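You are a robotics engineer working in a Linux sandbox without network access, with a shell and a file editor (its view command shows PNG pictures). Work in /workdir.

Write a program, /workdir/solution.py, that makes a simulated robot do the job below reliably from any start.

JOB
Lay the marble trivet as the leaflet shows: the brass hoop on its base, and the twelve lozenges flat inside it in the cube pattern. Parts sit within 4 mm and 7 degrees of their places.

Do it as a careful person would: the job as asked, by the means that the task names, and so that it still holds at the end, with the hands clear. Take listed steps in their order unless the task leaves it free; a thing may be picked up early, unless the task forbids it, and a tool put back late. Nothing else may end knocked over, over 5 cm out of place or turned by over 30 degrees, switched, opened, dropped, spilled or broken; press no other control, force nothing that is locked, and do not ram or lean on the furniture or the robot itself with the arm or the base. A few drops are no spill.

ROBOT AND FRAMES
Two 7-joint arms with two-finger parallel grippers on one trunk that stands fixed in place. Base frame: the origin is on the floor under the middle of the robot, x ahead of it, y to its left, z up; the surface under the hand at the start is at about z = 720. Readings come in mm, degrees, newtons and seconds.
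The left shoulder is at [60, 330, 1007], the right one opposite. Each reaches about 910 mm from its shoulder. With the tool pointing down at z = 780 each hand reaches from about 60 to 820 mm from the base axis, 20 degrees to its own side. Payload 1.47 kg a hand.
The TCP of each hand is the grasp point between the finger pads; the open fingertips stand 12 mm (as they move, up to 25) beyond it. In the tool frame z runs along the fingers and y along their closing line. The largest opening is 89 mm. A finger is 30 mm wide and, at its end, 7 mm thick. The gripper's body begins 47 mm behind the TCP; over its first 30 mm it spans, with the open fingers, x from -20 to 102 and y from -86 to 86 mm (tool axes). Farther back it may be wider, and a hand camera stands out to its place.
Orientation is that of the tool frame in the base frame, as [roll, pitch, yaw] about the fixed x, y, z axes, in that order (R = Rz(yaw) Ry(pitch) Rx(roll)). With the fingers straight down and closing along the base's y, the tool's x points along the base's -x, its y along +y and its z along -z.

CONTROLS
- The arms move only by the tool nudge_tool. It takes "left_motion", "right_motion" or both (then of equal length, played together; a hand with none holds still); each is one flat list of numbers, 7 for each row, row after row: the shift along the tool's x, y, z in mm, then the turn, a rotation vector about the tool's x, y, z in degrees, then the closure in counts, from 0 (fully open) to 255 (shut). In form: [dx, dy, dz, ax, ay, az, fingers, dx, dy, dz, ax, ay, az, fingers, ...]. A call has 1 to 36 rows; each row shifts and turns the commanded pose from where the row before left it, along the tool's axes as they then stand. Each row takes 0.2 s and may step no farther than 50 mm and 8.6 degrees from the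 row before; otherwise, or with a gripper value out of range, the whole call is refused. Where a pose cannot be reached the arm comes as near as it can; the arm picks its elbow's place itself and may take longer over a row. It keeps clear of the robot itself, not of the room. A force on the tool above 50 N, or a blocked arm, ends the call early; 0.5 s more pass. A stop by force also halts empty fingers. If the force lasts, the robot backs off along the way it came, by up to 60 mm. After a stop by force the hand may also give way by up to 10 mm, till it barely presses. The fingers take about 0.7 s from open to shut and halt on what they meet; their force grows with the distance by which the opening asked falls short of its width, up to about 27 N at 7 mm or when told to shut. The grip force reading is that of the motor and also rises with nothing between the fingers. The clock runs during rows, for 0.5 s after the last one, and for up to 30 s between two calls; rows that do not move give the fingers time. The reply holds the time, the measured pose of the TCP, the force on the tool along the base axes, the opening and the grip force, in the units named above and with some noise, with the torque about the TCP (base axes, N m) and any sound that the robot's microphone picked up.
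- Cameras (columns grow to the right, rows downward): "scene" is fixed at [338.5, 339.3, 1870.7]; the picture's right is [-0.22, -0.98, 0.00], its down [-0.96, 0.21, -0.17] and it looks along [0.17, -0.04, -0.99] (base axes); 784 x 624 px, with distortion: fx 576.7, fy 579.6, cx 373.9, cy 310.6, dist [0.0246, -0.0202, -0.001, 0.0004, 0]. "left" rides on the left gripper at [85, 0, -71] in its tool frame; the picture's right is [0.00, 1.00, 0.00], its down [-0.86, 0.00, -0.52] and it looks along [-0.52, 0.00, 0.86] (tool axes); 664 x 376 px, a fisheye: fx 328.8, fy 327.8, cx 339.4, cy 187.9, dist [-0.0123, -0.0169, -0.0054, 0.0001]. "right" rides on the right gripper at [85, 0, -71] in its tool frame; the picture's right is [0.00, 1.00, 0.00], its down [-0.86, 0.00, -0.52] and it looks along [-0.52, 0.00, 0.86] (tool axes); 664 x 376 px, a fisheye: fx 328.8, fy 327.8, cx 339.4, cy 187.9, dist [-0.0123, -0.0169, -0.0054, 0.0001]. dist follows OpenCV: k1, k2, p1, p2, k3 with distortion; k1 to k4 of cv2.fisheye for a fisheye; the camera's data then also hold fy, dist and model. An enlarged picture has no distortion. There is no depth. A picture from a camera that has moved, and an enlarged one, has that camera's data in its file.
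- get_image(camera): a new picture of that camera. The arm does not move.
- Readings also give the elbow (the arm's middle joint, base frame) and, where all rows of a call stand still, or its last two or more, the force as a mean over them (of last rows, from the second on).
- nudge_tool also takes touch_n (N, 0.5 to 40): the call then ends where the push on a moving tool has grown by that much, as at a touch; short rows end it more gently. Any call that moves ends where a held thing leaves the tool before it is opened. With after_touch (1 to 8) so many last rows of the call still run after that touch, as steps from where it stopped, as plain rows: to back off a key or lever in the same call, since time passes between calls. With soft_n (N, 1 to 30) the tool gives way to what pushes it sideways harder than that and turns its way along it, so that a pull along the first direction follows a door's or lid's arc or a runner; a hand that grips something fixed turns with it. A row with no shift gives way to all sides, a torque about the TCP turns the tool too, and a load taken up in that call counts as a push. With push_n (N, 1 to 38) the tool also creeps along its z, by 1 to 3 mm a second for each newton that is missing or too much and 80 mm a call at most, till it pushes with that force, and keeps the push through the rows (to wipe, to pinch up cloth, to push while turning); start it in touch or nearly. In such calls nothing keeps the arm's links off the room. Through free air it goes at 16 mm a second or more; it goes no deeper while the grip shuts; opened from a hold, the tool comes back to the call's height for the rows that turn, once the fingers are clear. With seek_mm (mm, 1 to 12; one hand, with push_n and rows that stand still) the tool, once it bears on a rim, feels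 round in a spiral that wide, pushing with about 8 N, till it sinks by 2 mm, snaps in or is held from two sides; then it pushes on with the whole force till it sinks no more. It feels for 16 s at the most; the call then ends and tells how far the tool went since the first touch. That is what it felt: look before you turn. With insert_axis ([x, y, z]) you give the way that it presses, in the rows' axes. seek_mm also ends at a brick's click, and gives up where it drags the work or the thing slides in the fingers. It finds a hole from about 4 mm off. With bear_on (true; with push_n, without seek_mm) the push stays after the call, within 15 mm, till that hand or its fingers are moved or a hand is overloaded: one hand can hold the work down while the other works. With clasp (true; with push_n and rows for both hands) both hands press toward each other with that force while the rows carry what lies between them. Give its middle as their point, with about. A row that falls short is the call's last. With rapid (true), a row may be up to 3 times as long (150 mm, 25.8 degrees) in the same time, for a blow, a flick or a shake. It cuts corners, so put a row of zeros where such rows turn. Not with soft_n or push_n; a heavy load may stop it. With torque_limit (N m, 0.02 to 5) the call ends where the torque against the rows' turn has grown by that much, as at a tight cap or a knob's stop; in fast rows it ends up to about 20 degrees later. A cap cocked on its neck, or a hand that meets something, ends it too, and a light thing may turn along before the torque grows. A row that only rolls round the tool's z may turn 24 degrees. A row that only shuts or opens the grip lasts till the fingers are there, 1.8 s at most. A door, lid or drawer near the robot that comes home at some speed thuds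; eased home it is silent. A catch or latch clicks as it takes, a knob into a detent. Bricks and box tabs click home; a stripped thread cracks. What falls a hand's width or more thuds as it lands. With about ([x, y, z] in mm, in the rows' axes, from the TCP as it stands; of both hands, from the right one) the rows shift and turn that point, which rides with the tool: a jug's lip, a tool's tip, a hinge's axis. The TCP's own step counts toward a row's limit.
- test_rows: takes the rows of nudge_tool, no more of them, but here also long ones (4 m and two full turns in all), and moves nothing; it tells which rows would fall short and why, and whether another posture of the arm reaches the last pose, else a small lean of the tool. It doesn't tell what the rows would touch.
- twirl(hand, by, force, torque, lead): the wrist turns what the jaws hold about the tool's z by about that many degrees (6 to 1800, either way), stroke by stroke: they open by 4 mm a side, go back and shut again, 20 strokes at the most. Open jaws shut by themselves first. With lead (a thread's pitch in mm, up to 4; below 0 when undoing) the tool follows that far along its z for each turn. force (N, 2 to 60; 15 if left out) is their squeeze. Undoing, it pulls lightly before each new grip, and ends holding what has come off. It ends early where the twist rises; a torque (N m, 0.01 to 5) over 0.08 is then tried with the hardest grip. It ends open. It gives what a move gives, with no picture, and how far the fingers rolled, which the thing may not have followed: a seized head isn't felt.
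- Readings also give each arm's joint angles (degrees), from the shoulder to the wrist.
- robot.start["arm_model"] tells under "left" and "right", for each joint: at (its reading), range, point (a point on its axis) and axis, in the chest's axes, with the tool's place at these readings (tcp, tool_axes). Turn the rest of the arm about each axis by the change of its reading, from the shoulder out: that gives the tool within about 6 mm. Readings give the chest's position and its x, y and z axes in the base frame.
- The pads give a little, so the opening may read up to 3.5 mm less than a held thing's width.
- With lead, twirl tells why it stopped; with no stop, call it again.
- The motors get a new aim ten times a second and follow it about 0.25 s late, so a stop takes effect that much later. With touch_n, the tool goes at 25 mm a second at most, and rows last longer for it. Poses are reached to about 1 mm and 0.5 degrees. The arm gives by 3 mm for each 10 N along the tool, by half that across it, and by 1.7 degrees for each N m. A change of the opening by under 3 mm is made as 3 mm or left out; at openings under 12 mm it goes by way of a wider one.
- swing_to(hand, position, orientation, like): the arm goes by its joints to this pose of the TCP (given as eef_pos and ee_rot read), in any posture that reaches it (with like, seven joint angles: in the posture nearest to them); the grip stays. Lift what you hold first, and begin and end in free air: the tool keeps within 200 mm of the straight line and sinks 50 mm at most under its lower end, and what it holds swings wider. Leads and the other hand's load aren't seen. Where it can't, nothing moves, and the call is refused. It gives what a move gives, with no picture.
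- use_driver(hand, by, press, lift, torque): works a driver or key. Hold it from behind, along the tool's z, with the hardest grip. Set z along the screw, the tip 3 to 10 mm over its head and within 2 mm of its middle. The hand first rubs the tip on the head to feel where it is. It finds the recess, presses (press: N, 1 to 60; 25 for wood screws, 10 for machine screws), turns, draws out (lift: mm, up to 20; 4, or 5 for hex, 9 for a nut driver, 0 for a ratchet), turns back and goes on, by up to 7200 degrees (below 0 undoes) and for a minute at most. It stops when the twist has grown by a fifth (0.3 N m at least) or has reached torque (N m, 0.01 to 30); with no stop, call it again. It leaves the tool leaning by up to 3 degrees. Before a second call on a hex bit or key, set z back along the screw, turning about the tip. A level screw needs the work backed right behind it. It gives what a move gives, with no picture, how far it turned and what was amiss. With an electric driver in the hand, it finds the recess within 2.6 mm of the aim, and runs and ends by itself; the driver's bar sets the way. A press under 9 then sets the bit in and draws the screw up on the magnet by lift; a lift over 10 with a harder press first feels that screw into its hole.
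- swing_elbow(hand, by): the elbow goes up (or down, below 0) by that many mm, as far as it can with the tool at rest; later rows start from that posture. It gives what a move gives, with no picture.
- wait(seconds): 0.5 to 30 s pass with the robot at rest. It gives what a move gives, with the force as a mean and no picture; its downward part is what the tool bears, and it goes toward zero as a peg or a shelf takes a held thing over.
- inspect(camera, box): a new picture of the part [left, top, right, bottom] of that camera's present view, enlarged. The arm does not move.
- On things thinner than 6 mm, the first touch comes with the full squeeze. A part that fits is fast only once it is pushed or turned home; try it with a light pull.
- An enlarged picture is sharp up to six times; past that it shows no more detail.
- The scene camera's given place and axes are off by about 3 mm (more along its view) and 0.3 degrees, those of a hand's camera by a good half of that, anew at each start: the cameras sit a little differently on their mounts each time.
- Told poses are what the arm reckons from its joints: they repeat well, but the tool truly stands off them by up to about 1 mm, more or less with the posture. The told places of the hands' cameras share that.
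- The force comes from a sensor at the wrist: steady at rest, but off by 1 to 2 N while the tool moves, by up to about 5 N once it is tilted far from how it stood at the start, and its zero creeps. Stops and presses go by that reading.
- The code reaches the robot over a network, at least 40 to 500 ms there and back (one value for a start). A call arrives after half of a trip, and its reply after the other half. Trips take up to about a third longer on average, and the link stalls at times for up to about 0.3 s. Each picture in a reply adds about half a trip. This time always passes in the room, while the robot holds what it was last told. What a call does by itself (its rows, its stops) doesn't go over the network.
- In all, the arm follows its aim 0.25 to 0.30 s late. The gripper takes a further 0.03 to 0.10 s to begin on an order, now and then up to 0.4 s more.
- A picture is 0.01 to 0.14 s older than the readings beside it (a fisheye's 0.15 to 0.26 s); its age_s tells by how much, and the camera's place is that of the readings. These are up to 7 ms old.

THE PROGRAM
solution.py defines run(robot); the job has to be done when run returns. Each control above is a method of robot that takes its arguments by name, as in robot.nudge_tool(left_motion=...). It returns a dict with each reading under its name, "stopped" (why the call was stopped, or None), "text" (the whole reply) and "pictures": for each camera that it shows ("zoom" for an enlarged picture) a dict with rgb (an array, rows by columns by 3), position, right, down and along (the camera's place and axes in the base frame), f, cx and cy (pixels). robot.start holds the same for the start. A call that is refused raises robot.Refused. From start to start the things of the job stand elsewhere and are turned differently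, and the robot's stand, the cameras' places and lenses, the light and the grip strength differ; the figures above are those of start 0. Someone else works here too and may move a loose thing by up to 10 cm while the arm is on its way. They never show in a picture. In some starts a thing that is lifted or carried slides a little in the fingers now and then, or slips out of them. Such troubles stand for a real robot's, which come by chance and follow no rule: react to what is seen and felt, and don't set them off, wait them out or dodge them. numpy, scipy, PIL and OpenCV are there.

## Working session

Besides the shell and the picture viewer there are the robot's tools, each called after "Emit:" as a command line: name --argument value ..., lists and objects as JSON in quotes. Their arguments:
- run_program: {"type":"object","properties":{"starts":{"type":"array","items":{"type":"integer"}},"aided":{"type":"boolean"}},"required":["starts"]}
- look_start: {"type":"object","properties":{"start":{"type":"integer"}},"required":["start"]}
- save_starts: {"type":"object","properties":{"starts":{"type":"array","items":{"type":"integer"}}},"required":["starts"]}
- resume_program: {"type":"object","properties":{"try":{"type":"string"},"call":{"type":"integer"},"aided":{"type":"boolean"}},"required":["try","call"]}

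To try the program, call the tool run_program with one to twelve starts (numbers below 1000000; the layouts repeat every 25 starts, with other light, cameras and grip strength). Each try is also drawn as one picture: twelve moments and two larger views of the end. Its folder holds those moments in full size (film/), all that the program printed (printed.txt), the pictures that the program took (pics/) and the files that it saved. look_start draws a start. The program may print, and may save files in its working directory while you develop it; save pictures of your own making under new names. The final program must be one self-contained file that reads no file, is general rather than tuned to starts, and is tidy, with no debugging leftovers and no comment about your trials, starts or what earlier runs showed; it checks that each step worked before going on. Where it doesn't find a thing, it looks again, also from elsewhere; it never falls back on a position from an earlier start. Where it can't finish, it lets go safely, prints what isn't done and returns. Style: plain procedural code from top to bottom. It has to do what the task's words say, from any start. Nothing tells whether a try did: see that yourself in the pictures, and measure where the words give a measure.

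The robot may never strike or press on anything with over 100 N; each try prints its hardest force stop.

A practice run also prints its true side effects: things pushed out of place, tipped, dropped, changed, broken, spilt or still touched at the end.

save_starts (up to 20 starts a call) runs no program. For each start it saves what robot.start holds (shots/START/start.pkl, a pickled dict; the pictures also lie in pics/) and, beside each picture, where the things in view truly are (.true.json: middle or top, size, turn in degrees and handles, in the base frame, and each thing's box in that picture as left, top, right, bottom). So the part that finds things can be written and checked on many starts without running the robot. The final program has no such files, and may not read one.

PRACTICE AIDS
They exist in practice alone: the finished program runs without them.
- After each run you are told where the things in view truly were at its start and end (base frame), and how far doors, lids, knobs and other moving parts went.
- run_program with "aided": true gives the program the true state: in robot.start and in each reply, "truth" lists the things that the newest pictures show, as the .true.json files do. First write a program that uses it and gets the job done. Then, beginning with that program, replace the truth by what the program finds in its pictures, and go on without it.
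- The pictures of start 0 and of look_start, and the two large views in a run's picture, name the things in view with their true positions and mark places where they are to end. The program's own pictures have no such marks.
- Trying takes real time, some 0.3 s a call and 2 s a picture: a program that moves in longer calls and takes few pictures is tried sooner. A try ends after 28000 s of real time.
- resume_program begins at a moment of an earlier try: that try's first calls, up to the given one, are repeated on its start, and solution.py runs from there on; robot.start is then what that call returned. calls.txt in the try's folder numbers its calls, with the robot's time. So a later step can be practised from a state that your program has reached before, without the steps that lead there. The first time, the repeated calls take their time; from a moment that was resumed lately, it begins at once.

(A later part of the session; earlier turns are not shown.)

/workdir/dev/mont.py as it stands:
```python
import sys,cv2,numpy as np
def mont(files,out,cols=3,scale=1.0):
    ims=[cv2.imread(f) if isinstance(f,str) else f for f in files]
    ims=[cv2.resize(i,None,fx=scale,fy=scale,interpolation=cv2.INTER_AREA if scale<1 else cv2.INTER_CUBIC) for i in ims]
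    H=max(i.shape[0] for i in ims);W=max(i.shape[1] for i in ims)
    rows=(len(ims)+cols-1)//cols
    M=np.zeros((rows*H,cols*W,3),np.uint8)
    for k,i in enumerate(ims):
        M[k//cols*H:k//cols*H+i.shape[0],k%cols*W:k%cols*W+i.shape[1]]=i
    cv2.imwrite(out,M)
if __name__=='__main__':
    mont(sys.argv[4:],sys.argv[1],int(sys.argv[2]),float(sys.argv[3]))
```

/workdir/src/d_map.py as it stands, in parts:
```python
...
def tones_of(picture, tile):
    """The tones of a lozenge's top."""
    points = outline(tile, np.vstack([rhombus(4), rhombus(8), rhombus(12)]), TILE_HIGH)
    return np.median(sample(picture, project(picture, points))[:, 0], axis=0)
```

```bash
cd /workdir; sed -n 1,420p src/e_job.py
```

```text
# ---------------------------------------------------------------- measuring and handling

def look_at(pose, radius):
    """An enlarged picture of what lies within the radius of a part."""
    return take_picture(outline(pose, hexagon(radius * 0.93), TILE_HIGH))


def look_from_above(pose, radius, azimuth=90, height=100):
    if state["gap"] < 70:
        set_fingers(70)
    travel(inboard(tool_pose(pose[:3, 3] - 15 * heading(azimuth) + [0, 0, height], azimuth), 100))
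    return look_at(pose, radius)


def calibrate():
    """Find the camera's offset on the hand: see the base from opposite sides, then touch its top."""
    seen = []
    for azimuth in (90, -90):
        picture = look_from_above(state["base"], 105, azimuth)
        pose, share = fit(picture, BASE, state["base"], leeway(5, 2.5, lift=4))
        if share < 0.3:
            raise Setback("the base is not where it was seen")
        seen.append(pose)
    if apart(*seen) > 16:
        raise Setback("the base has been moved")
    middle = (seen[0][:3, 3] + seen[1][:3, 3]) / 2
    set_fingers(TILE_WIDE)
    travel(tool_pose(middle + [0, 0, BASE_HIGH + finger_length(TILE_WIDE) + 9], -90))
    if not feel_down(18, 1.0):
        raise Setback("the base's top was not felt")
    middle[2] = state["table"] = measured()[2, 3] - finger_length(finger_gap()) - BASE_HIGH
    state["camera error"] = measured()[:3, :3].T @ (middle - seen[1][:3, 3])
    state["base"], state["calibrated"] = frame(*middle, yaw_of(seen[1])), True


def awkwardness(pose, gap):
    """How ill a tool pose suits the wrist and the leaflet; infinite if it can't be had."""
    clearance, turn = leaflet_clearance(pose, gap), wrist_turn(pose)
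    if (clearance < 0 or abs(turn - 30) > 135 or posture(moved(pose, 4 * heading(bearing(pose)))) is None
            or posture(at_height(pose, max(pose[2, 3], state["table"] + CRUISE))) is None):
        return np.inf
    return abs(turn - 30) + 10 * max(0, 25 - clearance)


def easiest(poses, gap):
    costs = [awkwardness(pose, gap) for pose in poses]
    return poses[int(np.argmin(costs))] if min(costs, default=np.inf) < np.inf else None


def headroom(tool, gap, opening):
    """How far the tool may sink with its fingers anywhere between the gap and the opening."""
    tops = [outline(state["base"], hexagon(BASE_OUTER), BASE_HIGH)]
    tops += [outline(part["pose"], rhombus(TILE_HALF + 2), TILE_HIGH) for part in state["loose"]]
    if state["trivet"] is not None:
        tops += [outline(state["trivet"], wall, HOOP_HIGH) for wall in WALLS]
        tops += [outline(state["trivet"] @ pose, rhombus(TILE_HALF), TILE_HIGH)
                 for pose in state["laid"].values()]
    tips = [outline(tool, rectangle(-16, 16, *sorted([side * gap / 2, side * (opening / 2 + 10)])),
                    finger_length(gap)) for side in (1, -1)]
    under = [top[0, 2] for top in tops if any(gap_between(top, tip) < 0.5 for tip in tips)]
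    return np.min(np.array(tips)[..., 2]) - max(under, default=state["table"]) - 0.8


def holding():
    return finger_gap() > state["gap"] + 1.5


def take(held, grasp, opening, widths):
    """Go down from over the grasp with the fingers so far open, shut them on the part, and lift it."""
    state["gap"] = opening
    glide(raised(grasp, 9), 15)
    if glide(grasp, 2, touch=4):
        raise Setback("the fingers met something on the way down")
    settle(grasp, 0.7)
    set_fingers(max(0, widths[0] - 5.5))
    if not (holding() and widths[0] < finger_gap() < widths[1]):
        raise Setback("the fingers did not close on the part as they should")
    slip = seen_from(measured(), grasp)[:3, 3] * [1, 0, 1]
    state["held"] = dict(held, grip=moved(held["grip"], slip))
    rise()
    if not holding():
        raise Setback("the part left the fingers")


def rise():
    glide(at_height(state["aim"], max(state["aim"][2, 3], state["table"] + CRUISE)), 10)


def let_go():
    set_fingers(min(finger_gap() + 12, FULL_GAP))
    state["held"] = None
    rise()


def measure_held(picture, spread):
    """The held part's pose in the picture and the share of its edges met; spread in the tool's axes."""
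    held, tool = state["held"], measured()
    return fit(picture, held["shape"], tool @ held["grip"], np.array(spread, float), yaw=yaw_of(tool))


def tool_for(pose):
    """The tool pose that puts the held part at this pose."""
    return pose @ np.linalg.inv(state["held"]["grip"])


def free_spot(near, radius):
    """The nearest place within easy reach where a part of that radius has room round it."""
    taken = [(pose, 34) for pose in state["blots"] + [part["pose"] for part in state["loose"]]]
    spots = [frame(x, y, state["table"]) for x in range(380, 720, 15) for y in range(0, 640, 15)]

    def cost(spot):
        room = min([apart(spot, pose) - size for pose, size in taken + [(state["base"], 86)]]
                   + [-seen_from(state["leaflet"], spot)[0, 3] - 40, 710 - distance_out(spot)])
        return apart(spot, near) + 30 * max(0, radius + 25 - room)

    return min(spots, key=cost)


def set_down():
    """Put the held part down on a free place nearby. Returns where it lies."""
    part, radius = state["aim"] @ state["held"]["grip"], 84 if state["held"]["shape"] is HOOP else 34
    place = frame(*free_spot(part, radius)[:3, 3], yaw_of(part) - wrist_turn(state["aim"]))
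    travel(tool_for(raised(place, 15)), radius + 70)
    feel_down(24, 1.2)
    let_go()
    return place


def empty_hand():
    """Put down what the hand holds, and lift it clear."""
    call("wait", seconds=0.8)
    if holding():
        set_down() if state["held"] else let_go()
    state["held"] = None
    rise()


# ---------------------------------------------------------------- the hoop

def hoop_grasps(hoop):
    """The grasps on the middle of a wall that leave the fingers room."""
    wall, z = (HOOP_INNER + HOOP_OUTER) / 2, HOOP_HIGH - HOOP_GRIP + finger_length(0)
    grasps = [hoop @ frame(0, 0, 0, turn) @ tool_pose((0, side * wall, z), 0)
              for turn in range(0, 360, 60) for side in (1, -1)]
    return [grasp for grasp in grasps if headroom(grasp, 0, 24) > 0]


def take_hoop():
    if state["hoop"] is None:
        raise Setback("the hoop is not in sight")
    hoop, share = fit(look_from_above(state["hoop"], 115), HOOP, state["hoop"], leeway(6, 3, 6, 4))
    if share < 0.4:
        raise Setback("the hoop is not where it was seen")
    grasp = easiest(hoop_grasps(hoop), 30)
    if grasp is None:
        raise Setback("the hoop can't be reached")
    grip = seen_from(grasp, hoop)
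    travel(raised(grasp, 40))
    hoop, share = fit(look_at(hoop, 105), HOOP, hoop, leeway(2, 1, 0.5, 0.5))
    if share < 0.4:
        raise Setback("the hoop is not where it was seen")
    take({"shape": HOOP, "grip": grip}, hoop @ np.linalg.inv(grip), 24, (1, 7))


def hoop_is_seated():
    """Whether the hoop sits on the base's ledge all round. If so, it becomes the trivet's frame."""
    seat = raised(state["base"], BASE_LEDGE)
    hoop, share = fit(look_from_above(seat, 105), HOOP, seat, leeway(2, 1.5, 2.5, 2),
                      placed(BASE, state["base"])["solids"])
    if share < 0.45 or np.abs(outline(hoop, hexagon(HOOP_OUTER))[:, 2] - seat[2, 3]).max() > 2.4:
        return False
    reading_side = yaw_of(state["leaflet"]) - 90
    state["trivet"] = nearest_yaw(frame(*hoop[:2, 3], seat[2, 3], yaw_of(hoop)), reading_side, 60)
    return True


def lay_hoop():
    if state["hoop"] is not None and apart(state["hoop"], state["base"]) < 8 and hoop_is_seated():
        return
    take_hoop()
    glide(raised(state["aim"], 10))
    base = state["base"]
    over = easiest([tool_for(base @ frame(0, 0, BASE_HIGH + 25, turn)) for turn in range(0, 360, 60)], 3)
    if over is None:
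        raise Setback("the base can't be reached")
    travel(over, 170)
    for height, slide in ((10, 4), (5, 1.5), (2.5, 1)):
        picture = look_at(base, 110)
        hoop, share = max(measure_held(picture, [2, 1, 2, 2, 2, 1]),
                          measure_held(picture, [4, 2, 5, 5, 5, 1]), key=lambda found: found[1])
        if share < 0.4:
            raise Setback("the hoop does not sit in the fingers as it should")
        state["held"]["grip"] = seen_from(measured(), hoop)
        base, share = fit(picture, BASE, base, leeway(slide, slide / 2), placed(HOOP, hoop)["solids"])
        if share < 0.3:
            raise Setback("the base is not where it was seen")
        seat = nearest_yaw(raised(base, BASE_LEDGE), yaw_of(hoop), 60)
        settle(tool_for(raised(seat, FLOOR + height)), 0.22 * height)
    feel_down(FLOOR + 3)
    let_go()
    state["base"] = base
    if not hoop_is_seated():
        raise Setback("the hoop is not seated")


# ---------------------------------------------------------------- single lozenges

def touch_top(tile, doubt):
    """Set the shut fingertips on a lozenge. Returns how much higher it is; -inf if none is there."""
    tool, top = None, tile[:3, 3] + [0, 0, TILE_HIGH]
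    for tilt in (0, 15, 30, 40, 50, 60):
        azimuths = [bearing(tile) + turn for turn in range(-30, 31, 15)] if tilt else \
                   [yaw_of(tile), yaw_of(tile) + 180]
        tool = easiest([tool_pose(top, azimuth, tilt) @ frame(15 * (tilt > 0), 0, -finger_length(0))
                        for azimuth in azimuths], 0)
        if tool is not None:
            break
    if tool is None:
        raise Setback("a lozenge is out of reach")
    set_fingers(0)
    travel(raised(tool, doubt))
    return measured()[2, 3] - tool[2, 3] if feel_down(doubt + 6, 1.2) else -np.inf


def drag(tile, goal):
    """Slide a lozenge that lies flat toward the goal, under the fingertips."""
    if abs(touch_top(tile, 6)) > 2.5:
        raise Setback("a lozenge does not lie where it was seen")
    glide(raised(state["aim"], -2), 1)
    glide(nearest_yaw(goal, yaw_of(tile), 180) @ seen_from(tile, state["aim"]), 3)
    rise()


def side_grasps(tile):
    """The upright grasps on a pair of the lozenge's sides."""
    z = TILE_HIGH - TILE_GRIP + finger_length(TILE_WIDE)
    return [tile @ tool_pose((0, 0, z), turn) for turn in (30, -30, -150, 150)]


def best_grasp(tile):
    """A grasp that leaves the fingers room: upright or, far out, tilted. None if there is none."""
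    for tilt in (0, *range(10, 51, 5)):
        grasps = side_grasps(tile)
        if tilt:
            grasps = [tool_pose(tile[:3, 3] + [0, 0, 2] - 7 * heading(yaw_of(grasp)), yaw_of(grasp), tilt)
                      @ frame(15, 0, -finger_length(TILE_WIDE))
                      for grasp in grasps if abs(wrist_turn(grasp)) < 65]
        grasp = easiest([grasp for grasp in grasps if headroom(grasp, TILE_WIDE, TILE_WIDE + 14) > -0.5],
                        TILE_WIDE + 14)
        if grasp is not None and (tilt or distance_out(grasp) < 695):
            return grasp
    return None


def take_tile(tile, grasp):
    """Pick up a lozenge that lies flat, after a close look."""
    grip = seen_from(grasp, tile)
    set_fingers(70)
    travel(raised(grasp, 34))
    tile, share = fit(look_at(tile, 50), TILE, tile, leeway(4, 5, lift=0.05))
    if share < 0.42:
        raise Setback("a lozenge is not where it was seen")
    take({"shape": TILE, "grip": grip}, tile @ np.linalg.inv(grip), TILE_WIDE + 14,
         (TILE_WIDE - 2.5, TILE_WIDE + 3))


def pull_clear(tile):
    """Slide a lozenge that can't be grasped a little way toward a free place. Returns where it lies."""
    way = (free_spot(tile, 34) - tile)[:3, 3]
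    goal = moved(tile, way * min(1, 45 / (np.linalg.norm(way) + 1)))
    drag(tile, goal)
    return goal


# ---------------------------------------------------------------- the trivet

def cell(k):
    return frame(CELLS[k][1], CELLS[k][2], FLOOR, CELLS[k][3])


def open_cells():
    """The empty cells of the leaflet's present step."""
    empty = [k for k in range(len(CELLS)) if k not in state["laid"]]
    return [k for k in empty if CELLS[k][0] == CELLS[empty[0]][0]]


def offset(pose, k):
    """How far the worst corner of a lozenge at this pose is from its place in the cell."""
    corners = [outline(at, rhombus(TILE_HALF)) for at in (pose, nearest_yaw(cell(k), yaw_of(pose), 180))]
    return np.linalg.norm((corners[0] - corners[1])[:, :2], axis=1).max()


def trivet_shape(leave_out=None, tile=TILE_TOP):
    """The hoop with the lozenges laid so far, in the hoop's frame."""
    floor = {"edges": np.zeros((0, 2, 3)), "solids": [prism(hexagon(BASE_STEP), -BASE_LEDGE, FLOOR)]}
    return joined([HOOP, floor] + [placed(tile, pose) for k, pose in state["laid"].items()
                                   if k != leave_out])


def measure_trivet(picture, slide, others=()):
    pose, share = fit(picture, trivet_shape(), state["trivet"], leeway(slide, slide / 2), others)
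    if share < 0.3:
        raise Setback("the trivet is not as it was left")
    state["trivet"] = frame(*pose[:2, 3], state["table"] + BASE_LEDGE, yaw_of(pose))


def measure_laid(picture, cells, slide):
    """Note where the lozenges of these cells lie; those that aren't found count as not laid."""
    for k in cells:
        others = placed(trivet_shape(k), state["trivet"])["solids"]
        tile, share = fit(picture, TILE_TOP, state["trivet"] @ state["laid"][k],
                          leeway(slide, 1.3 * slide), others)
        tile = seen_from(state["trivet"], tile)
        state["laid"][k] = frame(*tile[:2, 3], FLOOR, yaw_of(tile))
        if share < 0.3:
            del state["laid"][k]
            raise Setback("a laid lozenge is not in its place")


def inspect_trivet(slide=2.0):
    """Look the whole trivet over and note how its parts lie. Returns the picture."""
    picture = look_from_above(state["trivet"], 100)
    measure_trivet(picture, 3)
    measure_laid(picture, list(state["laid"]), slide)
    return picture


def shift_laid(k, goal):
    """Slide a laid lozenge toward the goal (in the hoop's frame), and see where it went."""
    pose = state["laid"].pop(k)
    drag(state["trivet"] @ pose, state["trivet"] @ goal)
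    state["laid"][k] = goal
    inspect_trivet(2 + 0.1 * offset(pose, k))


def straighten():
    """Slide the laid lozenges that are out of line back to their cells."""
    for attempt in range(4):
        k = max(state["laid"], key=lambda k: offset(state["laid"][k], k), default=None)
        if k is None or offset(state["laid"][k], k) < 2.2:
            return
        shift_laid(k, cell(k))


def widen(k):
    """Slide the neighbours that crowd an empty cell away from it."""
    space = outline(cell(k), rhombus(TILE_HALF))
    for other in [other for other in state["laid"] if apart(cell(other), cell(k)) < 36]:
        if gap_between(space, outline(state["laid"][other], rhombus(TILE_HALF))) < 0.6:
            away = (cell(other) - cell(k))[:3, 3]
            shift_laid(other, moved(cell(other), away / np.linalg.norm(away)))


def best_place(k):
    """The cell's pose, shifted and turned so that the joints to its neighbours come out even."""
    solids, rows, slack = trivet_shape()["solids"], [], []
    corners = outline(cell(k), rhombus(TILE_HALF), 5)
    for a, b, normal in zip(corners, np.roll(corners, -1, axis=0), side_normals(corners[:, :2])):
        for point in (0.75 * a + 0.25 * b, 0.25 * a + 0.75 * b):
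            joint = min((solid[:, :3] @ point + solid[:, 3]).max() for solid in solids)
            rows.append([*normal, np.cross(point - cell(k)[:3, 3], [*normal, 0])[2]])
            slack.append(joint - 0.7 if joint < 3 else 0)
    x, y, turn = np.linalg.lstsq(rows, slack, rcond=None)[0]
    return moved(cell(k), (x, y, 0), (0, 0, np.degrees(turn)))


def measure_held_tile(picture):
    """Note how the lozenge sits in the fingers, where it may have slid. Returns its pose."""
    tile, share = measure_held(picture, [0.4, 0.3, 0.25, 0.1, 0.25, 0.25])
    slid, slid_share = measure_held(picture, [3, 0.3, 2, 0.1, 4, 0.25])
    if slid_share > share + 0.05:
        tile, share = slid, slid_share
    grip = state["held"]["grip"] = seen_from(measured(), tile)
    if share < 0.42 or tilt_of(grip) > 4:
        raise Setback("a lozenge has slid in the fingers")
    return tile


def insert_tile(k):
    """Carry the held lozenge over its cell and lower it in, as far as the fingers can follow."""
    target = best_place(k)
    over = easiest([at_height(tool_for(state["trivet"] @ target @ frame(0, 0, 0, turn)),
                              state["table"] + CRUISE) for turn in (0, 180)], TILE_WIDE)
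    if over is None:
        raise Setback("a cell can't be reached")
    travel(over)
    for x, y in ((0, 0), (0.6, 0), (-0.6, 0), (0, 0.6), (0, -0.6)):
        for radius, slide, height in ((85, 1.5, 4), (55, 0.5, 1.5)):
            picture = look_at(state["trivet"] @ target, radius)
            tile = measure_held_tile(picture)
            measure_trivet(picture, slide, placed(TILE, tile)["solids"])
            place = nearest_yaw(state["trivet"] @ target, yaw_of(tile), 180)
            settle(tool_for(raised(place, TILE_HIGH + height)) @ frame(x, y, 0), 0.3 * height)
        feel_down(min(headroom(measured(), TILE_WIDE, TILE_WIDE + 12),
                      (measured() - tool_for(place))[2, 3]))
        if (measured() - tool_for(place))[2, 3] < TILE_HIGH - 2:
            return
        glide(raised(state["aim"], 10))
    state["crowded"] = k
    raise Setback("a lozenge does not go into its cell")


def press_home(k):
    """Feel whether a lozenge lies flat in the cell; one that stands a little proud is pressed down."""
    for attempt in range(2):
        height = touch_top(state["trivet"] @ cell(k), 7)
        if 1 < height < 6:
            glide(raised(state["aim"], -height), 0.8, touch=10)
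        rise()
        if height < 1:
            return height > -2.5
    return False


def lay_tile():
    """Lay the leaflet's next lozenge, or bring one within easy reach for it."""
    k = open_cells()[0]
    parts = [part for part in state["loose"] if part["colour"] == CELLS[k][0]]
    if not parts:
        raise Setback(f"no {CELLS[k][0]} lozenge is in sight")
```

```bash
cd /workdir; sed -n '421,$p' src/e_job.py; cat dev/inject.py dev/log.py dev/story.sh
```

```text
    part = min(parts, key=lambda part: apart(part["pose"], state["trivet"]))
    state["loose"] = [other for other in state["loose"] if other is not part]
    tile = at_height(part["pose"], state["table"])
    grasp = best_grasp(tile)
    if grasp is None:
        state["loose"].append(dict(part, pose=pull_clear(tile)))
        return
    take_tile(tile, grasp)
    if tilt_of(grasp) > 1:
        state["loose"].append(dict(part, pose=set_down()))
        return
    insert_tile(k)
    let_go()
    if not press_home(k):
        raise Setback("a lozenge does not lie flat in its cell")
    set_fingers(70)
    picture = look_at(state["trivet"] @ cell(k), 75)
    state["laid"][k] = cell(k)
    measure_trivet(picture, 0.5)
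    measure_laid(picture, [k], 1)
    measure_laid(picture, [other for other in state["laid"] if 0 < apart(cell(other), cell(k)) < 36], 0.6)
    straighten()


def colours_are_right(picture):
    """Whether the green cells look greener than the rest, and the white ones lighter than the black."""
    tones = [tones_of(picture, state["trivet"] @ cell(k)) for k in range(len(CELLS))]
    white, green, black = np.reshape(tones, (3, 4, 3))
    return green[:, 2].min() > np.r_[white, black][:, 2].max() and white[:, 0].min() > black[:, 0].max()


# ---------------------------------------------------------------- lozenges gone astray

def find_stray(place, radius):
    """Look round a place for a lozenge that isn't accounted for. Returns its rough pose, or None."""
    picture = look_from_above(place, radius + 40, (90, 0, 140)[state["surveys"] % 3], 160)
    known = [placed(trivet_shape(tile=TILE), state["trivet"]),
             placed(BASE, raised(state["trivet"], -BASE_LEDGE))]
    for part in state["loose"]:
        if apart(part["pose"], place) < radius + 50:
            known.append(placed(TILE, fit(picture, TILE, part["pose"], leeway(3, 4))[0]))
    stray, share = unknown_outline(picture, place[:3, 3] + [0, 0, 16], radius, joined(known))
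    return stray if share > 0.3 else None


def lift_off(stray, lowest):
    """Take a lozenge that rests on something, by one pair of sides or next time the other, and set it down."""
    grasp = easiest(side_grasps(stray)[state["surveys"] % 2::2], 54)
    if grasp is None:
        raise Setback("a fallen lozenge can't be reached")
    set_fingers(54)
    travel(raised(grasp, 14))
    if feel_down(min(headroom(state["aim"], 30, 54), state["aim"][2, 3] - finger_length(30) - lowest), 1.5):
        glide(raised(state["aim"], 2))
    set_fingers(22)
    if not holding():
        raise Setback("a fallen lozenge was not caught")
    state["held"] = {"shape": TILE, "grip": seen_from(measured(), at_height(stray, lowest - 6))}
    glide(raised(state["aim"], 25), 8)
    set_down()


def belongs_inside(picture, tile):
    """Whether a lozenge seen flat in the hoop has room there, and the colour of the present step."""
    space = outline(seen_from(state["trivet"], tile), rhombus(TILE_HALF - 2.5))
    table = project(picture, outline(state["trivet"], np.vstack([hexagon(90), hexagon(100)]), -BASE_LEDGE))
    table = np.median(sample(picture, table[in_frame(picture, table)])[:, 0], axis=0)
    return (all(gap_between(space, outline(pose, rhombus(TILE_HALF))) > 0 for pose in state["laid"].values())
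            and colour_of(tones_of(picture, tile) - table) == CELLS[open_cells()[0]][0])


def fetch_stray(stray):
    """Feel how a stray lozenge lies, and get it to the free table or into a cell. False if none is there."""
    inside = apart(stray, state["trivet"]) < HOOP_INNER
    flat = at_height(stray, state["table"] + BASE_HIGH * inside)
    height = touch_top(flat, 32 - BASE_HIGH * inside)
    rise()
    if height < -2.5:
        return False
    if height > 1:
        lift_off(raised(flat, height), flat[2, 3] + TILE_HIGH + 0.8)
        return True
    picture = look_from_above(state["trivet"], 110) if inside else look_from_above(flat, 55)
    tile, share = fit(picture, TILE_TOP, flat, leeway(3.5, 4), placed(trivet_shape(), state["trivet"])["solids"])
    if share < 0.35 or inside and not belongs_inside(picture, tile):
        return False
    pose, grasp = seen_from(state["trivet"], tile), best_grasp(tile)
    k = min(open_cells(), key=lambda k: offset(pose, k))
    if inside and (grasp is None or offset(pose, k) < 2.2):
        state["laid"][k] = pose
        straighten()
    elif grasp is None:
        pull_clear(tile)
    else:
        take_tile(tile, grasp)
        set_down()
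    return True


def recover_stray(lost_at):
    """Fetch one lozenge that lies neither free on the table nor in its cell. False if none is found."""
    places = [(raised(state["trivet"], FLOOR), 115)] + [(blot, 50) for blot in state["blots"]]
    for place, radius in sorted(places, key=lambda entry: apart(entry[0], lost_at))[:4]:
        stray = find_stray(place, radius)
        if stray is not None and fetch_stray(stray):
            return True
    return any(fetch_stray(state["trivet"] @ cell(k)) for k in open_cells())


# ---------------------------------------------------------------- the job

def take_stock():
    """With an empty hand, find out where everything lies, and set right what a setback left."""
    lost_at = state["aim"]
    empty_hand()
    survey()
    if not state["calibrated"]:
        calibrate()
    if state["trivet"] is None:
        return
    if state["hoop"] is not None and 8 < apart(state["hoop"], state["trivet"]) < 130:
        state["base"] = nearest_yaw(state["hoop"], yaw_of(state["trivet"]), 60)
        state["trivet"] = raised(state["base"], BASE_LEDGE)
    inspect_trivet()
    for attempt in range(4):
        if len(state["loose"]) + len(state["laid"]) >= len(CELLS) or not recover_stray(lost_at):
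            break
        survey()
        inspect_trivet()
    straighten()
    if state["crowded"] is not None:
        k, state["crowded"] = state["crowded"], None
        widen(k)


def do_the_job():
    """Go on from wherever the job stands to its end, and check the whole."""
    take_stock()
    if state["trivet"] is None:
        lay_hoop()
    for step in range(4 * len(CELLS)):
        if len(state["laid"]) == len(CELLS):
            return colours_are_right(inspect_trivet())
        lay_tile()
    raise Setback("the lozenges can't be brought within reach")


def run(robot):
    state.update(robot=robot, reading=robot.start, gap=FULL_GAP, table=720.0, surveys=0, held=None,
                 leaflet=None, base=None, hoop=None, trivet=None, loose=[], blots=[], laid={},
                 calibrated=False, crowded=None)
    state["shoulder"] = forward_kinematics(robot.start["left_joint angles"])[1][0]
    state["aim"] = measured()
    state["camera mount"] = seen_from(measured(), camera_pose(robot.start["pictures"]["left"]))
    state["camera error"] = np.zeros(3)
    get_ready()
    done, most_laid, in_vain = None, 0, 0
    while done is None and in_vain < 10:
        try:
            done = do_the_job()
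        except Setback as setback:
            print("Setback:", setback)
            in_vain = 0 if len(state["laid"]) > most_laid else in_vain + 1
            most_laid = max(most_laid, len(state["laid"]))
    for attempt in range(3):
        try:
            empty_hand()
            travel(at_height(inboard(state["aim"], 100), state["table"] + 220))
            break
        except Setback as setback:
            print("Setback:", setback)
    if done:
        print("The trivet is laid.")
    elif done is not None:
        print("Not done: all cells are filled, but their colours don't look like the leaflet's.")
    else:
        print("Not done:", "the hoop is not on the base," * (state["trivet"] is None),
              len(CELLS) - len(state["laid"]), "lozenges are not laid.")

# ---- development: drop parts on purpose to practise the recovery
_rng = np.random.default_rng(int(abs(hash(str(state.get("x", 0)))) % 1) + SEED)
_insert = insert_tile
_done = set()
def insert_tile(k):
    global _rng
    if not _done: _rng = np.random.default_rng(SEED + int(state["robot"].start["left_eef_pos"][0] * 10))
    _done.add(-1)
    if k in PLAN and k not in _done:
        _done.add(k)
        kind = PLAN[k] if isinstance(PLAN[k], str) else _rng.choice(PLAN[k])
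        if kind == "offset":
            global best_place
            _b = best_place
            n = [j for j in range(8, 12) if apart(cell(j), cell(k)) < 36][0]
            side = heading(90) * np.sign((cell(n) - cell(k))[1, 3])
            best_place = lambda k: moved(_b(k), heading(60) * np.sign(side[1]) * 1.8)
            _say("INJECT offset", n)
            try: return _insert(k)
            finally: best_place = _b
        near = [p["pose"] for p in state["loose"] if distance_out(p["pose"]) < 650]
        if kind == "tile" and not near: kind = "trivet"
        place = state["trivet"] @ cell(k)
        way = heading(_rng.uniform(0, 360))
        if kind == "cell": place = moved(place, way * _rng.uniform(1.5, 7), (0, 0, _rng.normal() * 4))
        if kind == "trivet": place = moved(frame(*state["trivet"][:3, 3], yaw_of(place)), way * 95 * _rng.uniform() ** .5, (0, 0, _rng.normal() * 25))
        if kind == "tile": place = moved(frame(*near[_rng.integers(len(near))][:3, 3], _rng.uniform(0, 180)), way * _rng.uniform(8, 40))
        over = easiest([at_height(tool_for(place @ frame(0, 0, 0, t)), state["table"] + CRUISE) for t in (0, 180)], TILE_WIDE)
        if over is not None:
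            travel(over)
            _say("INJECT", kind, _p(place))
            set_fingers(44); state["held"] = None
            raise Setback("injected " + kind)
    return _insert(k)


# ---- development logging
import pickle as _pk, time as _tm, sys as _sys
_LOG = open("log.txt", "w")
np.set_printoptions(precision=2, suppress=True, linewidth=200)
_n = [0, 0]
def _say(*a):
    print(f"[{_n[0]} p{_n[1]} {state['reading']['time_s']:.0f}s]", *a, file=_LOG, flush=True)
def _p(T):
    r = Rotation.from_matrix(T[:3, :3] @ frame(0, 0, 0, -yaw_of(T))[:3, :3]).as_rotvec(degrees=True)
    return f"({T[0,3]:.2f} {T[1,3]:.2f} {T[2,3]:.2f} yaw {yaw_of(T):.2f} tilt {tilt_of(T):.2f})"
_call = call
def call(control, **a):
    _n[0] += 1
    _n[1] += control in ('inspect', 'get_image')
    r = _call(control, **a)
    if r.get("stopped"): _say("STOP", control, r["stopped"][:110], r["left_wrist_force"])
    if "sound" in r["text"].lower() or "heard" in r["text"].lower(): _say("SOUND", [l for l in r["text"].split("\n") if "sound" in l.lower() or "heard" in l.lower()])
    return r
_fit = fit
_fits = []
def fit(picture, shape, pose, *a, **k):
    out = _fit(picture, shape, pose, *a, **k)
    name = "TILE" if shape is TILE else "TOP" if shape is TILE_TOP else "HOOP" if shape is HOOP else "BASE" if shape is BASE else "TRIV"
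    A = frame(0, 0, 0, k.get("yaw", 0))[:3, :3].T
    _say("fit", _sys._getframe(1).f_code.co_name, name, _p(out[0]), "d", A @ (out[0][:3, 3] - pose[:3, 3]), A @ turn_between(pose, out[0]), f"share {out[1]:.2f}")
    _fits.append(dict(n=_n[0], pic=_n[1], who=_sys._getframe(1).f_code.co_name, name=name, shape=shape, pose=pose, a=a, k=k, out=out, cam=picture["pose"], fingers=picture["fingers"], tool=measured(), gap=finger_gap()))
    return out
_glide = glide
def glide(goal, *a, **k):
    out = _glide(goal, *a, **k)
    who = _sys._getframe(1).f_code.co_name
    if who in ("settle", "feel_down"):
        _say("  ", who, "aim", state["aim"][:3, 3], "off", measured()[:3, 3] - state["aim"][:3, 3], turn_between(state["aim"], measured()), "F", state["reading"]["left_wrist_force"])
    return out
_settle = settle
def settle(goal, *a, **k):
    n = _n[0]
    _settle(goal, *a, **k)
    _say("settled in", _n[0] - n, measured()[:3, 3] - goal[:3, 3], turn_between(goal, measured()))
def _wrap(name, after=None):
    f = globals()[name]
    def g(*a, **k):
        _say(">>", name, *[_p(x) if isinstance(x, np.ndarray) and x.shape == (4, 4) else x for x in a if not isinstance(x, dict)])
        try:
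            out = f(*a, **k)
        except Setback as e:
            _say("SETBACK in", name, e); raise
        if after: _say("<<", name, after(out))
        return out
    globals()[name] = g
_L = lambda: {k: np.array([*(p[:2, 3] - CELLS[k][1:3]), wrap(yaw_of(p) - CELLS[k][3], 180)]) for k, p in state["laid"].items()}
_wrap("survey", lambda o: (state["leaflet"] is not None and _p(state["leaflet"]), state["base"] is not None and _p(state["base"]), state["hoop"] is not None and _p(state["hoop"]), " ".join(f"{p['colour'][0]}{p['pose'][0,3]:.0f},{p['pose'][1,3]:.0f}" for p in state["loose"]), [b[:2, 3] for b in state["blots"]]))
_wrap("calibrate", lambda o: (state["camera error"], state["table"]))
_wrap("take", lambda o: finger_gap())
_wrap("touch_top", lambda o: round(float(o), 2))
_wrap("measure_laid", lambda o: str(_L()).replace("array", ""))
_wrap("belongs_inside", lambda o: o)
_wrap("find_stray", lambda o: o is not None and _p(o))
for _f in ("lay_hoop", "lay_tile", "set_down", "insert_tile", "let_go", "drag", "lift_off", "widen", "shift_laid", "fetch_stray", "pull_clear", "take_stock"): _wrap(_f)
_unknown = unknown_outline
_strays = []
def unknown_outline(picture, middle, radius, known):
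    out = _unknown(picture, middle, radius, known)
    _say("unknown", _p(out[0]), round(out[1], 2))
    _strays.append(dict(n=_n[0], pic=_n[1], cam=picture["pose"], fingers=picture["fingers"], middle=middle, radius=radius, known=known, out=out, truth=state["reading"].get("truth")))
    return out
_run = run
def run(robot):
    try:
        _run(robot)
    finally:
        _pk.dump(_fits, open("fits.pkl", "wb")); _pk.dump(_strays, open("strays.pkl", "wb"))
        _say("laid", str(_L()).replace("array", ""))
#!/bin/sh
grep "INJECT\|SETBACK in \(take_stock\|lay_tile\|lay_hoop\)\|<< touch_top\|>> touch_top\|unknown\|>> drag\|lift_off\|widen\|<< survey\|fetch_stray\|<< belongs\|>> insert_tile\|>> set_down\|SOUND\|left the tool" runs/$1/log.txt | sed 's/ tilt 0\.[0-9]*//g; s/\([0-9]\.[0-9]\)[0-9]/\1/g; s/array//g; s/<< survey ([^)]*)., /survey /; s/(left hand)//; s/; the commanded.*//' | cut -c1-${2:-200}
```

Emit:
run_program --starts '[5,12]' --aided true

```text
start 5: the program crashed; ended at 408 s after 303 calls; force stops 0; side effects: none; picture: runs/019_start5/film.png
truly, at the start (base frame, mm): brass hoop middle [594.0, 522.0, 726.0], turned 85.0 degrees; marble lozenge middle [418.0, 125.0, 725.0], turned 110.0 degrees; marble lozenge middle [451.0, 243.0, 725.0], turned -110.0 degrees; marble lozenge middle [648.0, -5.0, 725.0], turned -20.0 degrees; marble lozenge middle [412.0, 422.0, 725.0], turned 82.0 degrees; marble lozenge middle [411.0, 9.0, 725.0], turned 102.0 degrees; marble lozenge middle [735.0, 453.0, 725.0], turned 122.0 degrees; marble lozenge middle [532.0, -20.0, 725.0], turned -167.0 degrees; marble lozenge middle [723.0, 278.0, 725.0], turned -98.0 degrees; marble lozenge middle [502.0, 116.0, 725.0], turned 64.0 degrees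; marble lozenge middle [838.0, 611.0, 725.0], turned 126.0 degrees; marble lozenge middle [717.0, 140.0, 725.0], turned 119.0 degrees; marble lozenge middle [774.0, 39.0, 725.0], turned 18.0 degrees; trivet base middle [605.0, 330.0, 726.0], turned -90.0 degrees
truly, at the end (base frame, mm): brass hoop middle [606.0, 330.0, 733.0], turned 90.0 degrees; marble lozenge middle [418.0, 125.0, 725.0], turned 110.0 degrees; marble lozenge middle [607.0, 390.0, 737.0], turned 0.0 degrees; marble lozenge middle [648.0, -5.0, 725.0], turned -20.0 degrees; marble lozenge middle [412.0, 422.0, 725.0], turned 82.0 degrees; marble lozenge middle [571.0, 329.0, 737.0], turned 174.0 degrees; marble lozenge middle [735.0, 453.0, 725.0], turned 122.0 degrees; marble lozenge middle [606.0, 270.0, 737.0], turned -180.0 degrees; marble lozenge middle [723.0, 278.0, 725.0], turned -98.0 degrees; marble lozenge middle [502.0, 116.0, 725.0], turned 64.0 degrees; marble lozenge middle [641.0, 331.0, 737.0], turned -180.0 degrees; marble lozenge middle [717.0, 140.0, 725.0], turned 119.0 degrees; marble lozenge middle [774.0, 39.0, 725.0], turned 18.0 degrees; trivet base middle [605.0, 330.0, 726.0], turned -90.0 degrees; leaflet middle [887.0, 311.0, 853.0], turned -89.0 degrees
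Setback: injected trivet
Setback: injected cell
Traceback (most recent call last):
  File "solution.py", line 1381, in run
    _run(robot)
    ~~~~^^^^^^^
  File "solution.py", line 1291, in run
    done = do_the_job()
  File "solution.py", line 1269, in do_the_job
    take_stock()
    ~~~~~~~~~~^^
  File "solution.py", line 1356, in g
    out = f(*a, **k)
  File "solution.py", line 1257, in take_stock
    if len(state["loose"]) + len(state["laid"]) >= len(CELLS) or not recover_stray(lost_at):
                                                                     ~~~~~~~~~~~~~^^^^^^^^^
  File "solution.py", line 1236, in recover_stray
    if stray is not None and fetch_stray(stray):
                             ~~~~~~~~~~~^^^^^^^
  File "solution.py", line 1356, in g
    out = f(*a, **k)
  File "solution.py", line 1216, in fetch_stray
    if share < 0.35 or inside and not belongs_inside(picture, tile):
                                      ~~~~~~~~~~~~~~^^^^^^^^^^^^^^^
  File "solution.py", line 1356, in g
    out = f(*a, **k)
  File "solution.py", line 1200, in belongs_inside
    and colour_of(tones_of(picture, tile) - table) == CELLS[open_cells()[0]][0])
        ~~~~~~~~~^^^^^^^^^^^^^^^^^^^^^^^^^^^^^^^^^
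  File "solution.py", line 611, in colour_of
    return "green" if tones[2] > 0.045 else "white" if tones[0] > 0.22 else "black"
                      ~~~~~^^^
IndexError: invalid index to scalar variable.

start 12: the program crashed; ended at 770 s after 429 calls; force stops 0; side effects: none; picture: runs/019_start12/film.png
truly, at the start (base frame, mm): brass hoop middle [495.0, 556.0, 726.0], turned 50.0 degrees; marble lozenge middle [709.0, 180.0, 725.0], turned 28.0 degrees; marble lozenge middle [795.0, 19.0, 725.0], turned -36.0 degrees; marble lozenge middle [549.0, -44.0, 725.0], turned 150.0 degrees; marble lozenge middle [484.0, 165.0, 725.0], turned -16.0 degrees; marble lozenge middle [466.0, 350.0, 725.0], turned 171.0 degrees; marble lozenge middle [860.0, 618.0, 725.0], turned 96.0 degrees; marble lozenge middle [476.0, 35.0, 725.0], turned -13.0 degrees; marble lozenge middle [729.0, 340.0, 725.0], turned -100.0 degrees; marble lozenge middle [316.0, 224.0, 725.0], turned 74.0 degrees; marble lozenge middle [669.0, 611.0, 725.0], turned -165.0 degrees; marble lozenge middle [727.0, 96.0, 725.0], turned 1.0 degrees; marble lozenge middle [598.0, 66.0, 725.0], turned -20.0 degrees; trivet base middle [605.0, 330.0, 726.0], turned -90.0 degrees
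truly, at the end (base frame, mm): brass hoop middle [606.0, 330.0, 733.0], turned 30.0 degrees; marble lozenge middle [709.0, 180.0, 725.0], turned 28.0 degrees; marble lozenge middle [573.0, 336.0, 737.0], turned -2.0 degrees; marble lozenge middle [549.0, -44.0, 725.0], turned 150.0 degrees; marble lozenge middle [484.0, 165.0, 725.0], turned -16.0 degrees; marble lozenge middle [606.0, 390.0, 737.0], turned -180.0 degrees; marble lozenge middle [860.0, 618.0, 725.0], turned 96.0 degrees; marble lozenge middle [641.0, 329.0, 737.0], turned 0.0 degrees; marble lozenge middle [729.0, 340.0, 725.0], turned -100.0 degrees; marble lozenge middle [316.0, 224.0, 725.0], turned 74.0 degrees; marble lozenge middle [607.0, 270.0, 737.0], turned 180.0 degrees; marble lozenge middle [727.0, 96.0, 725.0], turned 1.0 degrees; marble lozenge middle [598.0, 66.0, 725.0], turned -20.0 degrees; trivet base middle [605.0, 330.0, 726.0], turned -90.0 degrees; leaflet middle [883.0, 309.0, 853.0], turned -91.0 degrees
Setback: injected trivet
Setback: a fallen lozenge was not caught
Setback: a fallen lozenge was not caught
Setback: injected cell
Traceback (most recent call last):
  File "solution.py", line 1381, in run
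    _run(robot)
    ~~~~^^^^^^^
  File "solution.py", line 1291, in run
    done = do_the_job()
  File "solution.py", line 1269, in do_the_job
    take_stock()
    ~~~~~~~~~~^^
  File "solution.py", line 1356, in g
    out = f(*a, **k)
  File "solution.py", line 1257, in take_stock
    if len(state["loose"]) + len(state["laid"]) >= len(CELLS) or not recover_stray(lost_at):
                                                                     ~~~~~~~~~~~~~^^^^^^^^^
  File "solution.py", line 1236, in recover_stray
    if stray is not None and fetch_stray(stray):
                             ~~~~~~~~~~~^^^^^^^
  File "solution.py", line 1356, in g
    out = f(*a, **k)
  File "solution.py", line 1216, in fetch_stray
    if share < 0.35 or inside and not belongs_inside(picture, tile):
                                      ~~~~~~~~~~~~~~^^^^^^^^^^^^^^^
  File "solution.py", line 1356, in g
    out = f(*a, **k)
  File "solution.py", line 1200, in belongs_inside
    and colour_of(tones_of(picture, tile) - table) == CELLS[open_cells()[0]][0])
        ~~~~~~~~~^^^^^^^^^^^^^^^^^^^^^^^^^^^^^^^^^
  File "solution.py", line 611, in colour_of
    return "green" if tones[2] > 0.045 else "white" if tones[0] > 0.22 else "black"
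                      ~~~~~^^^
IndexError: invalid index to scalar variable.
```

```bash
cd /workdir; sed -i 's/np.median(sample(picture, project(picture, points))\[:, 0\], axis=0)/np.median(sample(picture, project(picture, points)), axis=0)/' src/d_map.py; sed -i 's/np.median(sample(picture, table\[in_frame(picture, table)\])\[:, 0\], axis=0)/np.median(sample(picture, table[in_frame(picture, table)]), axis=0)/' src/e_job.py; grep -n "np.median(sample" src/*; dev/story.sh 019_start5 170; echo; dev/story.sh 019_start12 170
```

```text
src/d_map.py:153:    return np.median(sample(picture, project(picture, points)), axis=0)
src/e_job.py:487:    table = np.median(sample(picture, table[in_frame(picture, table)]), axis=0)
[22 p4 31s] survey '(604.0 334.0 720.0 yaw 32.0)', '(594.0 524.0 720.0 yaw 24.0)', 'w412,12 g418,130 w452,246 g502,120 w532,-16 g412,426 g772,42 b646,-2 b714,144 w836,614
[84 p13 119s] INJECT trivet (617.4 416.6 727.3 yaw -37.6)
[85 p13 120s] SETBACK in lay_tile injected trivet
[106 p17 146s] survey '(605.7 330.4 720.3 yaw 30.0)', '(608.0 330.0 720.3 yaw 32.0)', 'g502,118 g412,424 w412,10 g418,126 w532,-18 w640,454 b646,-2 g770,40 b720,278 b714,
[120 p19 169s] >> insert_tile 0
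[134 p21 184s] >> touch_top (606.0 389.8 732.3 yaw -0.1) 7
[139 p21 192s] << touch_top -0.7
[154 p23 211s] >> insert_tile 1
[181 p25 241s] >> touch_top (606.4 270.2 732.3 yaw 0.2) 7
[186 p25 249s] << touch_top -0.6
[202 p27 270s] >> set_down
[221 p28 298s] >> insert_tile 2
[239 p30 318s] >> touch_top (640.5 329.8 732.3 yaw -0.1) 7
[244 p30 326s] << touch_top -0.5
[262 p32 348s] INJECT cell (570.6 328.5 732.3 yaw -6.4)
[263 p32 349s] SETBACK in lay_tile injected cell
[284 p36 375s] survey '(605.7 330.4 720.3 yaw 30.0)', '(606.0 328.0 720.3 yaw 28.0)', 'g414,424 g420,128 g502,118 g772,42 b648,-4 b716,142 b734,454 b722,280', [])
[293 p38 389s] unknown (572.2 331.2 738.3 yaw 176.0) 0.6
[293 p38 389s] >> fetch_stray (572.2 331.2 738.3 yaw 176.0)
[293 p38 389s] >> touch_top (572.2 331.2 732.3 yaw 176.0) 20.0
[297 p38 400s] << touch_top -0.4
[303 p39 408s] fit fetch_stray TOP (571.7 328.6 732.3 yaw 174.0) d [-0.5 -2.6  0.  ] [-0.    0.   -1.9] share 0.6

[22 p4 40s] survey '(604.0 330.0 720.0 yaw 32.0)', '(496.0 556.0 720.0 yaw 48.0)', 'g596,66 g706,182 g318,226 g484,166 b546,-42 w466,352 w476,34 w668,610 b726,340 b724,96
[85 p13 152s] INJECT trivet (523.5 362.4 727.1 yaw 4.2)
[86 p13 154s] SETBACK in lay_tile injected trivet
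[107 p17 187s] survey '(603.3 329.5 720.1 yaw 29.7)', '(606.0 328.0 720.1 yaw 32.0)', 'g594,66 g482,166 g316,224 g706,180 w474,34 b546,-42 w666,610 b722,96 b724,338 w788,
[116 p19 205s] unknown (511.0 355.0 726.1 yaw 176.0) 0.4
[116 p19 205s] >> fetch_stray (511.0 355.0 726.1 yaw 176.0)
[116 p19 205s] >> touch_top (511.0 355.0 720.1 yaw 176.0) 32.0
[121 p19 219s] << touch_top 17.6
[122 p19 220s] >> lift_off (511.0 355.0 737.8 yaw 176.0) 730.956047524697
[127 p19 231s] SETBACK in lift_off a fallen lozenge was not caught
[127 p19 231s] SETBACK in fetch_stray a fallen lozenge was not caught
[127 p19 231s] SETBACK in take_stock a fallen lozenge was not caught
[149 p23 266s] survey '(603.3 329.5 720.1 yaw 29.7)', '(606.0 328.0 720.1 yaw 28.0)', 'g596,68 g706,180 b548,-44 g484,166 g318,224 w792,20 w474,34 b724,96 w670,610 b728,3
[158 p25 284s] unknown (506.0 358.0 726.1 yaw 176.0) 0.4
[158 p25 284s] >> fetch_stray (506.0 358.0 726.1 yaw 176.0)
[158 p25 284s] >> touch_top (506.0 358.0 720.1 yaw 176.0) 32.0
[162 p25 296s] << touch_top 15.8
[163 p25 298s] >> lift_off (506.0 358.0 736.0 yaw 176.0) 730.956047524697
[168 p25 308s] SETBACK in lift_off a fallen lozenge was not caught
[168 p25 308s] SETBACK in fetch_stray a fallen lozenge was not caught
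[168 p25 308s] SETBACK in take_stock a fallen lozenge was not caught
[189 p29 344s] survey '(603.3 329.5 720.1 yaw 29.7)', '(606.0 328.0 720.1 yaw 28.0)', 'g596,66 g706,182 g484,166 g316,224 b546,-42 w474,34 w668,610 b726,340 b724,94 w790,
[198 p31 363s] unknown (501.0 355.0 726.1 yaw 176.0) 0.4
[198 p31 363s] >> fetch_stray (501.0 355.0 726.1 yaw 176.0)
[198 p31 363s] >> touch_top (501.0 355.0 720.1 yaw 176.0) 32.0
[202 p31 374s] << touch_top 16.8
[203 p31 375s] >> lift_off (501.0 355.0 737.0 yaw 176.0) 730.956047524697
[209 p31 388s] >> set_down
[235 p35 433s] survey '(603.3 329.5 720.1 yaw 29.7)', '(606.0 328.0 720.1 yaw 32.0)', 'g482,166 g594,66 g706,180 g316,224 w454,438 w474,34 b546,-42 w666,610 b722,96 b724,
[249 p37 463s] >> insert_tile 0
[266 p39 489s] >> touch_top (605.8 388.4 732.1 yaw -0.2) 7
[271 p39 499s] << touch_top -0.5
[285 p41 523s] >> insert_tile 1
[312 p43 563s] >> touch_top (605.2 267.9 732.1 yaw 0.0) 7
[317 p43 573s] << touch_top -0.2
[331 p45 595s] >> insert_tile 2
[347 p47 620s] >> touch_top (640.2 328.0 732.1 yaw -0.0) 7
[352 p47 630s] << touch_top -0.2
[368 p49 656s] >> set_down
[388 p50 693s] INJECT cell (571.6 333.5 732.1 yaw -0.8)
[389 p50 695s] SETBACK in lay_tile injected cell
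[410 p54 728s] survey '(603.3 329.5 720.1 yaw 29.7)', '(606.0 328.0 720.1 yaw 28.0)', 'g596,68 g706,180 b548,-44 g484,166 g318,224 b724,96 b728,340 b856,618', [])
[419 p56 746s] unknown (573.5 336.3 738.1 yaw 0.0) 0.7
[419 p56 746s] >> fetch_stray (573.5 336.3 738.1 yaw 0.0)
[419 p56 746s] >> touch_top (573.5 336.3 732.1 yaw 0.0) 20.0
[423 p56 759s] << touch_top -0.3
[429 p57 769s] fit fetch_stray TOP (572.2 334.0 732.1 yaw -1.6) d [-1.2 -2.2  0.  ] [-0.   0.  -1.6] share 0.7
```

```bash
cd /workdir; cat dev/show.py; cat dev/pics.py; ls runs | tail -12; ls runs/017_start3 runs/017_start3/pics | tail -8; nproc
```

```text
import sys;sys.path.insert(0,'/workdir/dev')
from fake import *
from mont import mont
FILES=['a_head.py','b_arm.py','c_see.py','d_map.py']
G=load_solution(FILES);globals().update(G)
np.set_printoptions(precision=2,suppress=True,linewidth=200)
def fits(run):
    F=pickle.load(open(f'/workdir/runs/{run}/fits.pkl','rb'))
    return F
def picture_of(run,f):
    C=sorted(glob.glob(f'/workdir/runs/{run}/pics/*_zoom.png')+glob.glob(f'/workdir/runs/{run}/pics/*_left.png'),key=lambda c:int(c.split('/')[-1].split('_')[0]))
    c=C[f['pic']] if 'pic' in f else C[5+sorted({g['n'] for g in fits(run)}).index(f['n'])]
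    p=load_pic(G,c);p['pose']=f['cam'];p['fingers']=f['fingers'];return p
def overlay(p,shape,pose,others=(),k=2,crop=True,draw=True):
    im=cv2.resize(p['rgb'][:,:,::-1],None,fx=k,fy=k,interpolation=cv2.INTER_CUBIC)
    s=placed(shape,pose);m=s['edges'].mean(1)
    allp=project(p,m)
    m=m[~hidden(p['pose'][:3,3],m,s['solids']+p['fingers']+list(others))]
    if draw:
      for q in project(p,m): cv2.circle(im,tuple(np.rint(((q+.5)*k-.5)*16).astype(int).tolist()),20,(0,0,255),-1,cv2.LINE_AA,4)
    if crop:
        lo=np.maximum((allp.min(0)-40)*k,0).astype(int);hi=((allp.max(0)+40)*k).astype(int);im=im[lo[1]:hi[1],lo[0]:hi[0]]
    return im
import sys,glob,cv2
sys.path.insert(0,'/workdir/dev')
from mont import mont
run=sys.argv[1]
C=sorted(glob.glob(f'/workdir/runs/{run}/pics/*_zoom.png')+glob.glob(f'/workdir/runs/{run}/pics/*_left.png'),key=lambda c:int(c.split('/')[-1].split('_')[0]))
ims=[cv2.convertScaleAbs(cv2.imread(C[int(k)]),alpha=1.3) for k in sys.argv[4:]]
mont(ims,'/workdir/dev/a.png',int(sys.argv[2]),float(sys.argv[3]))
014_start17
014_start3
015_start17
015_start3
016_start3
016_start4
017_start3
017_start4
018_start22
018_start6
019_start12
019_start5
622_left.json
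622_left.png
626_left.json
626_left.png
630_left.json
630_left.png
635_zoom.json
635_zoom.png
2
```

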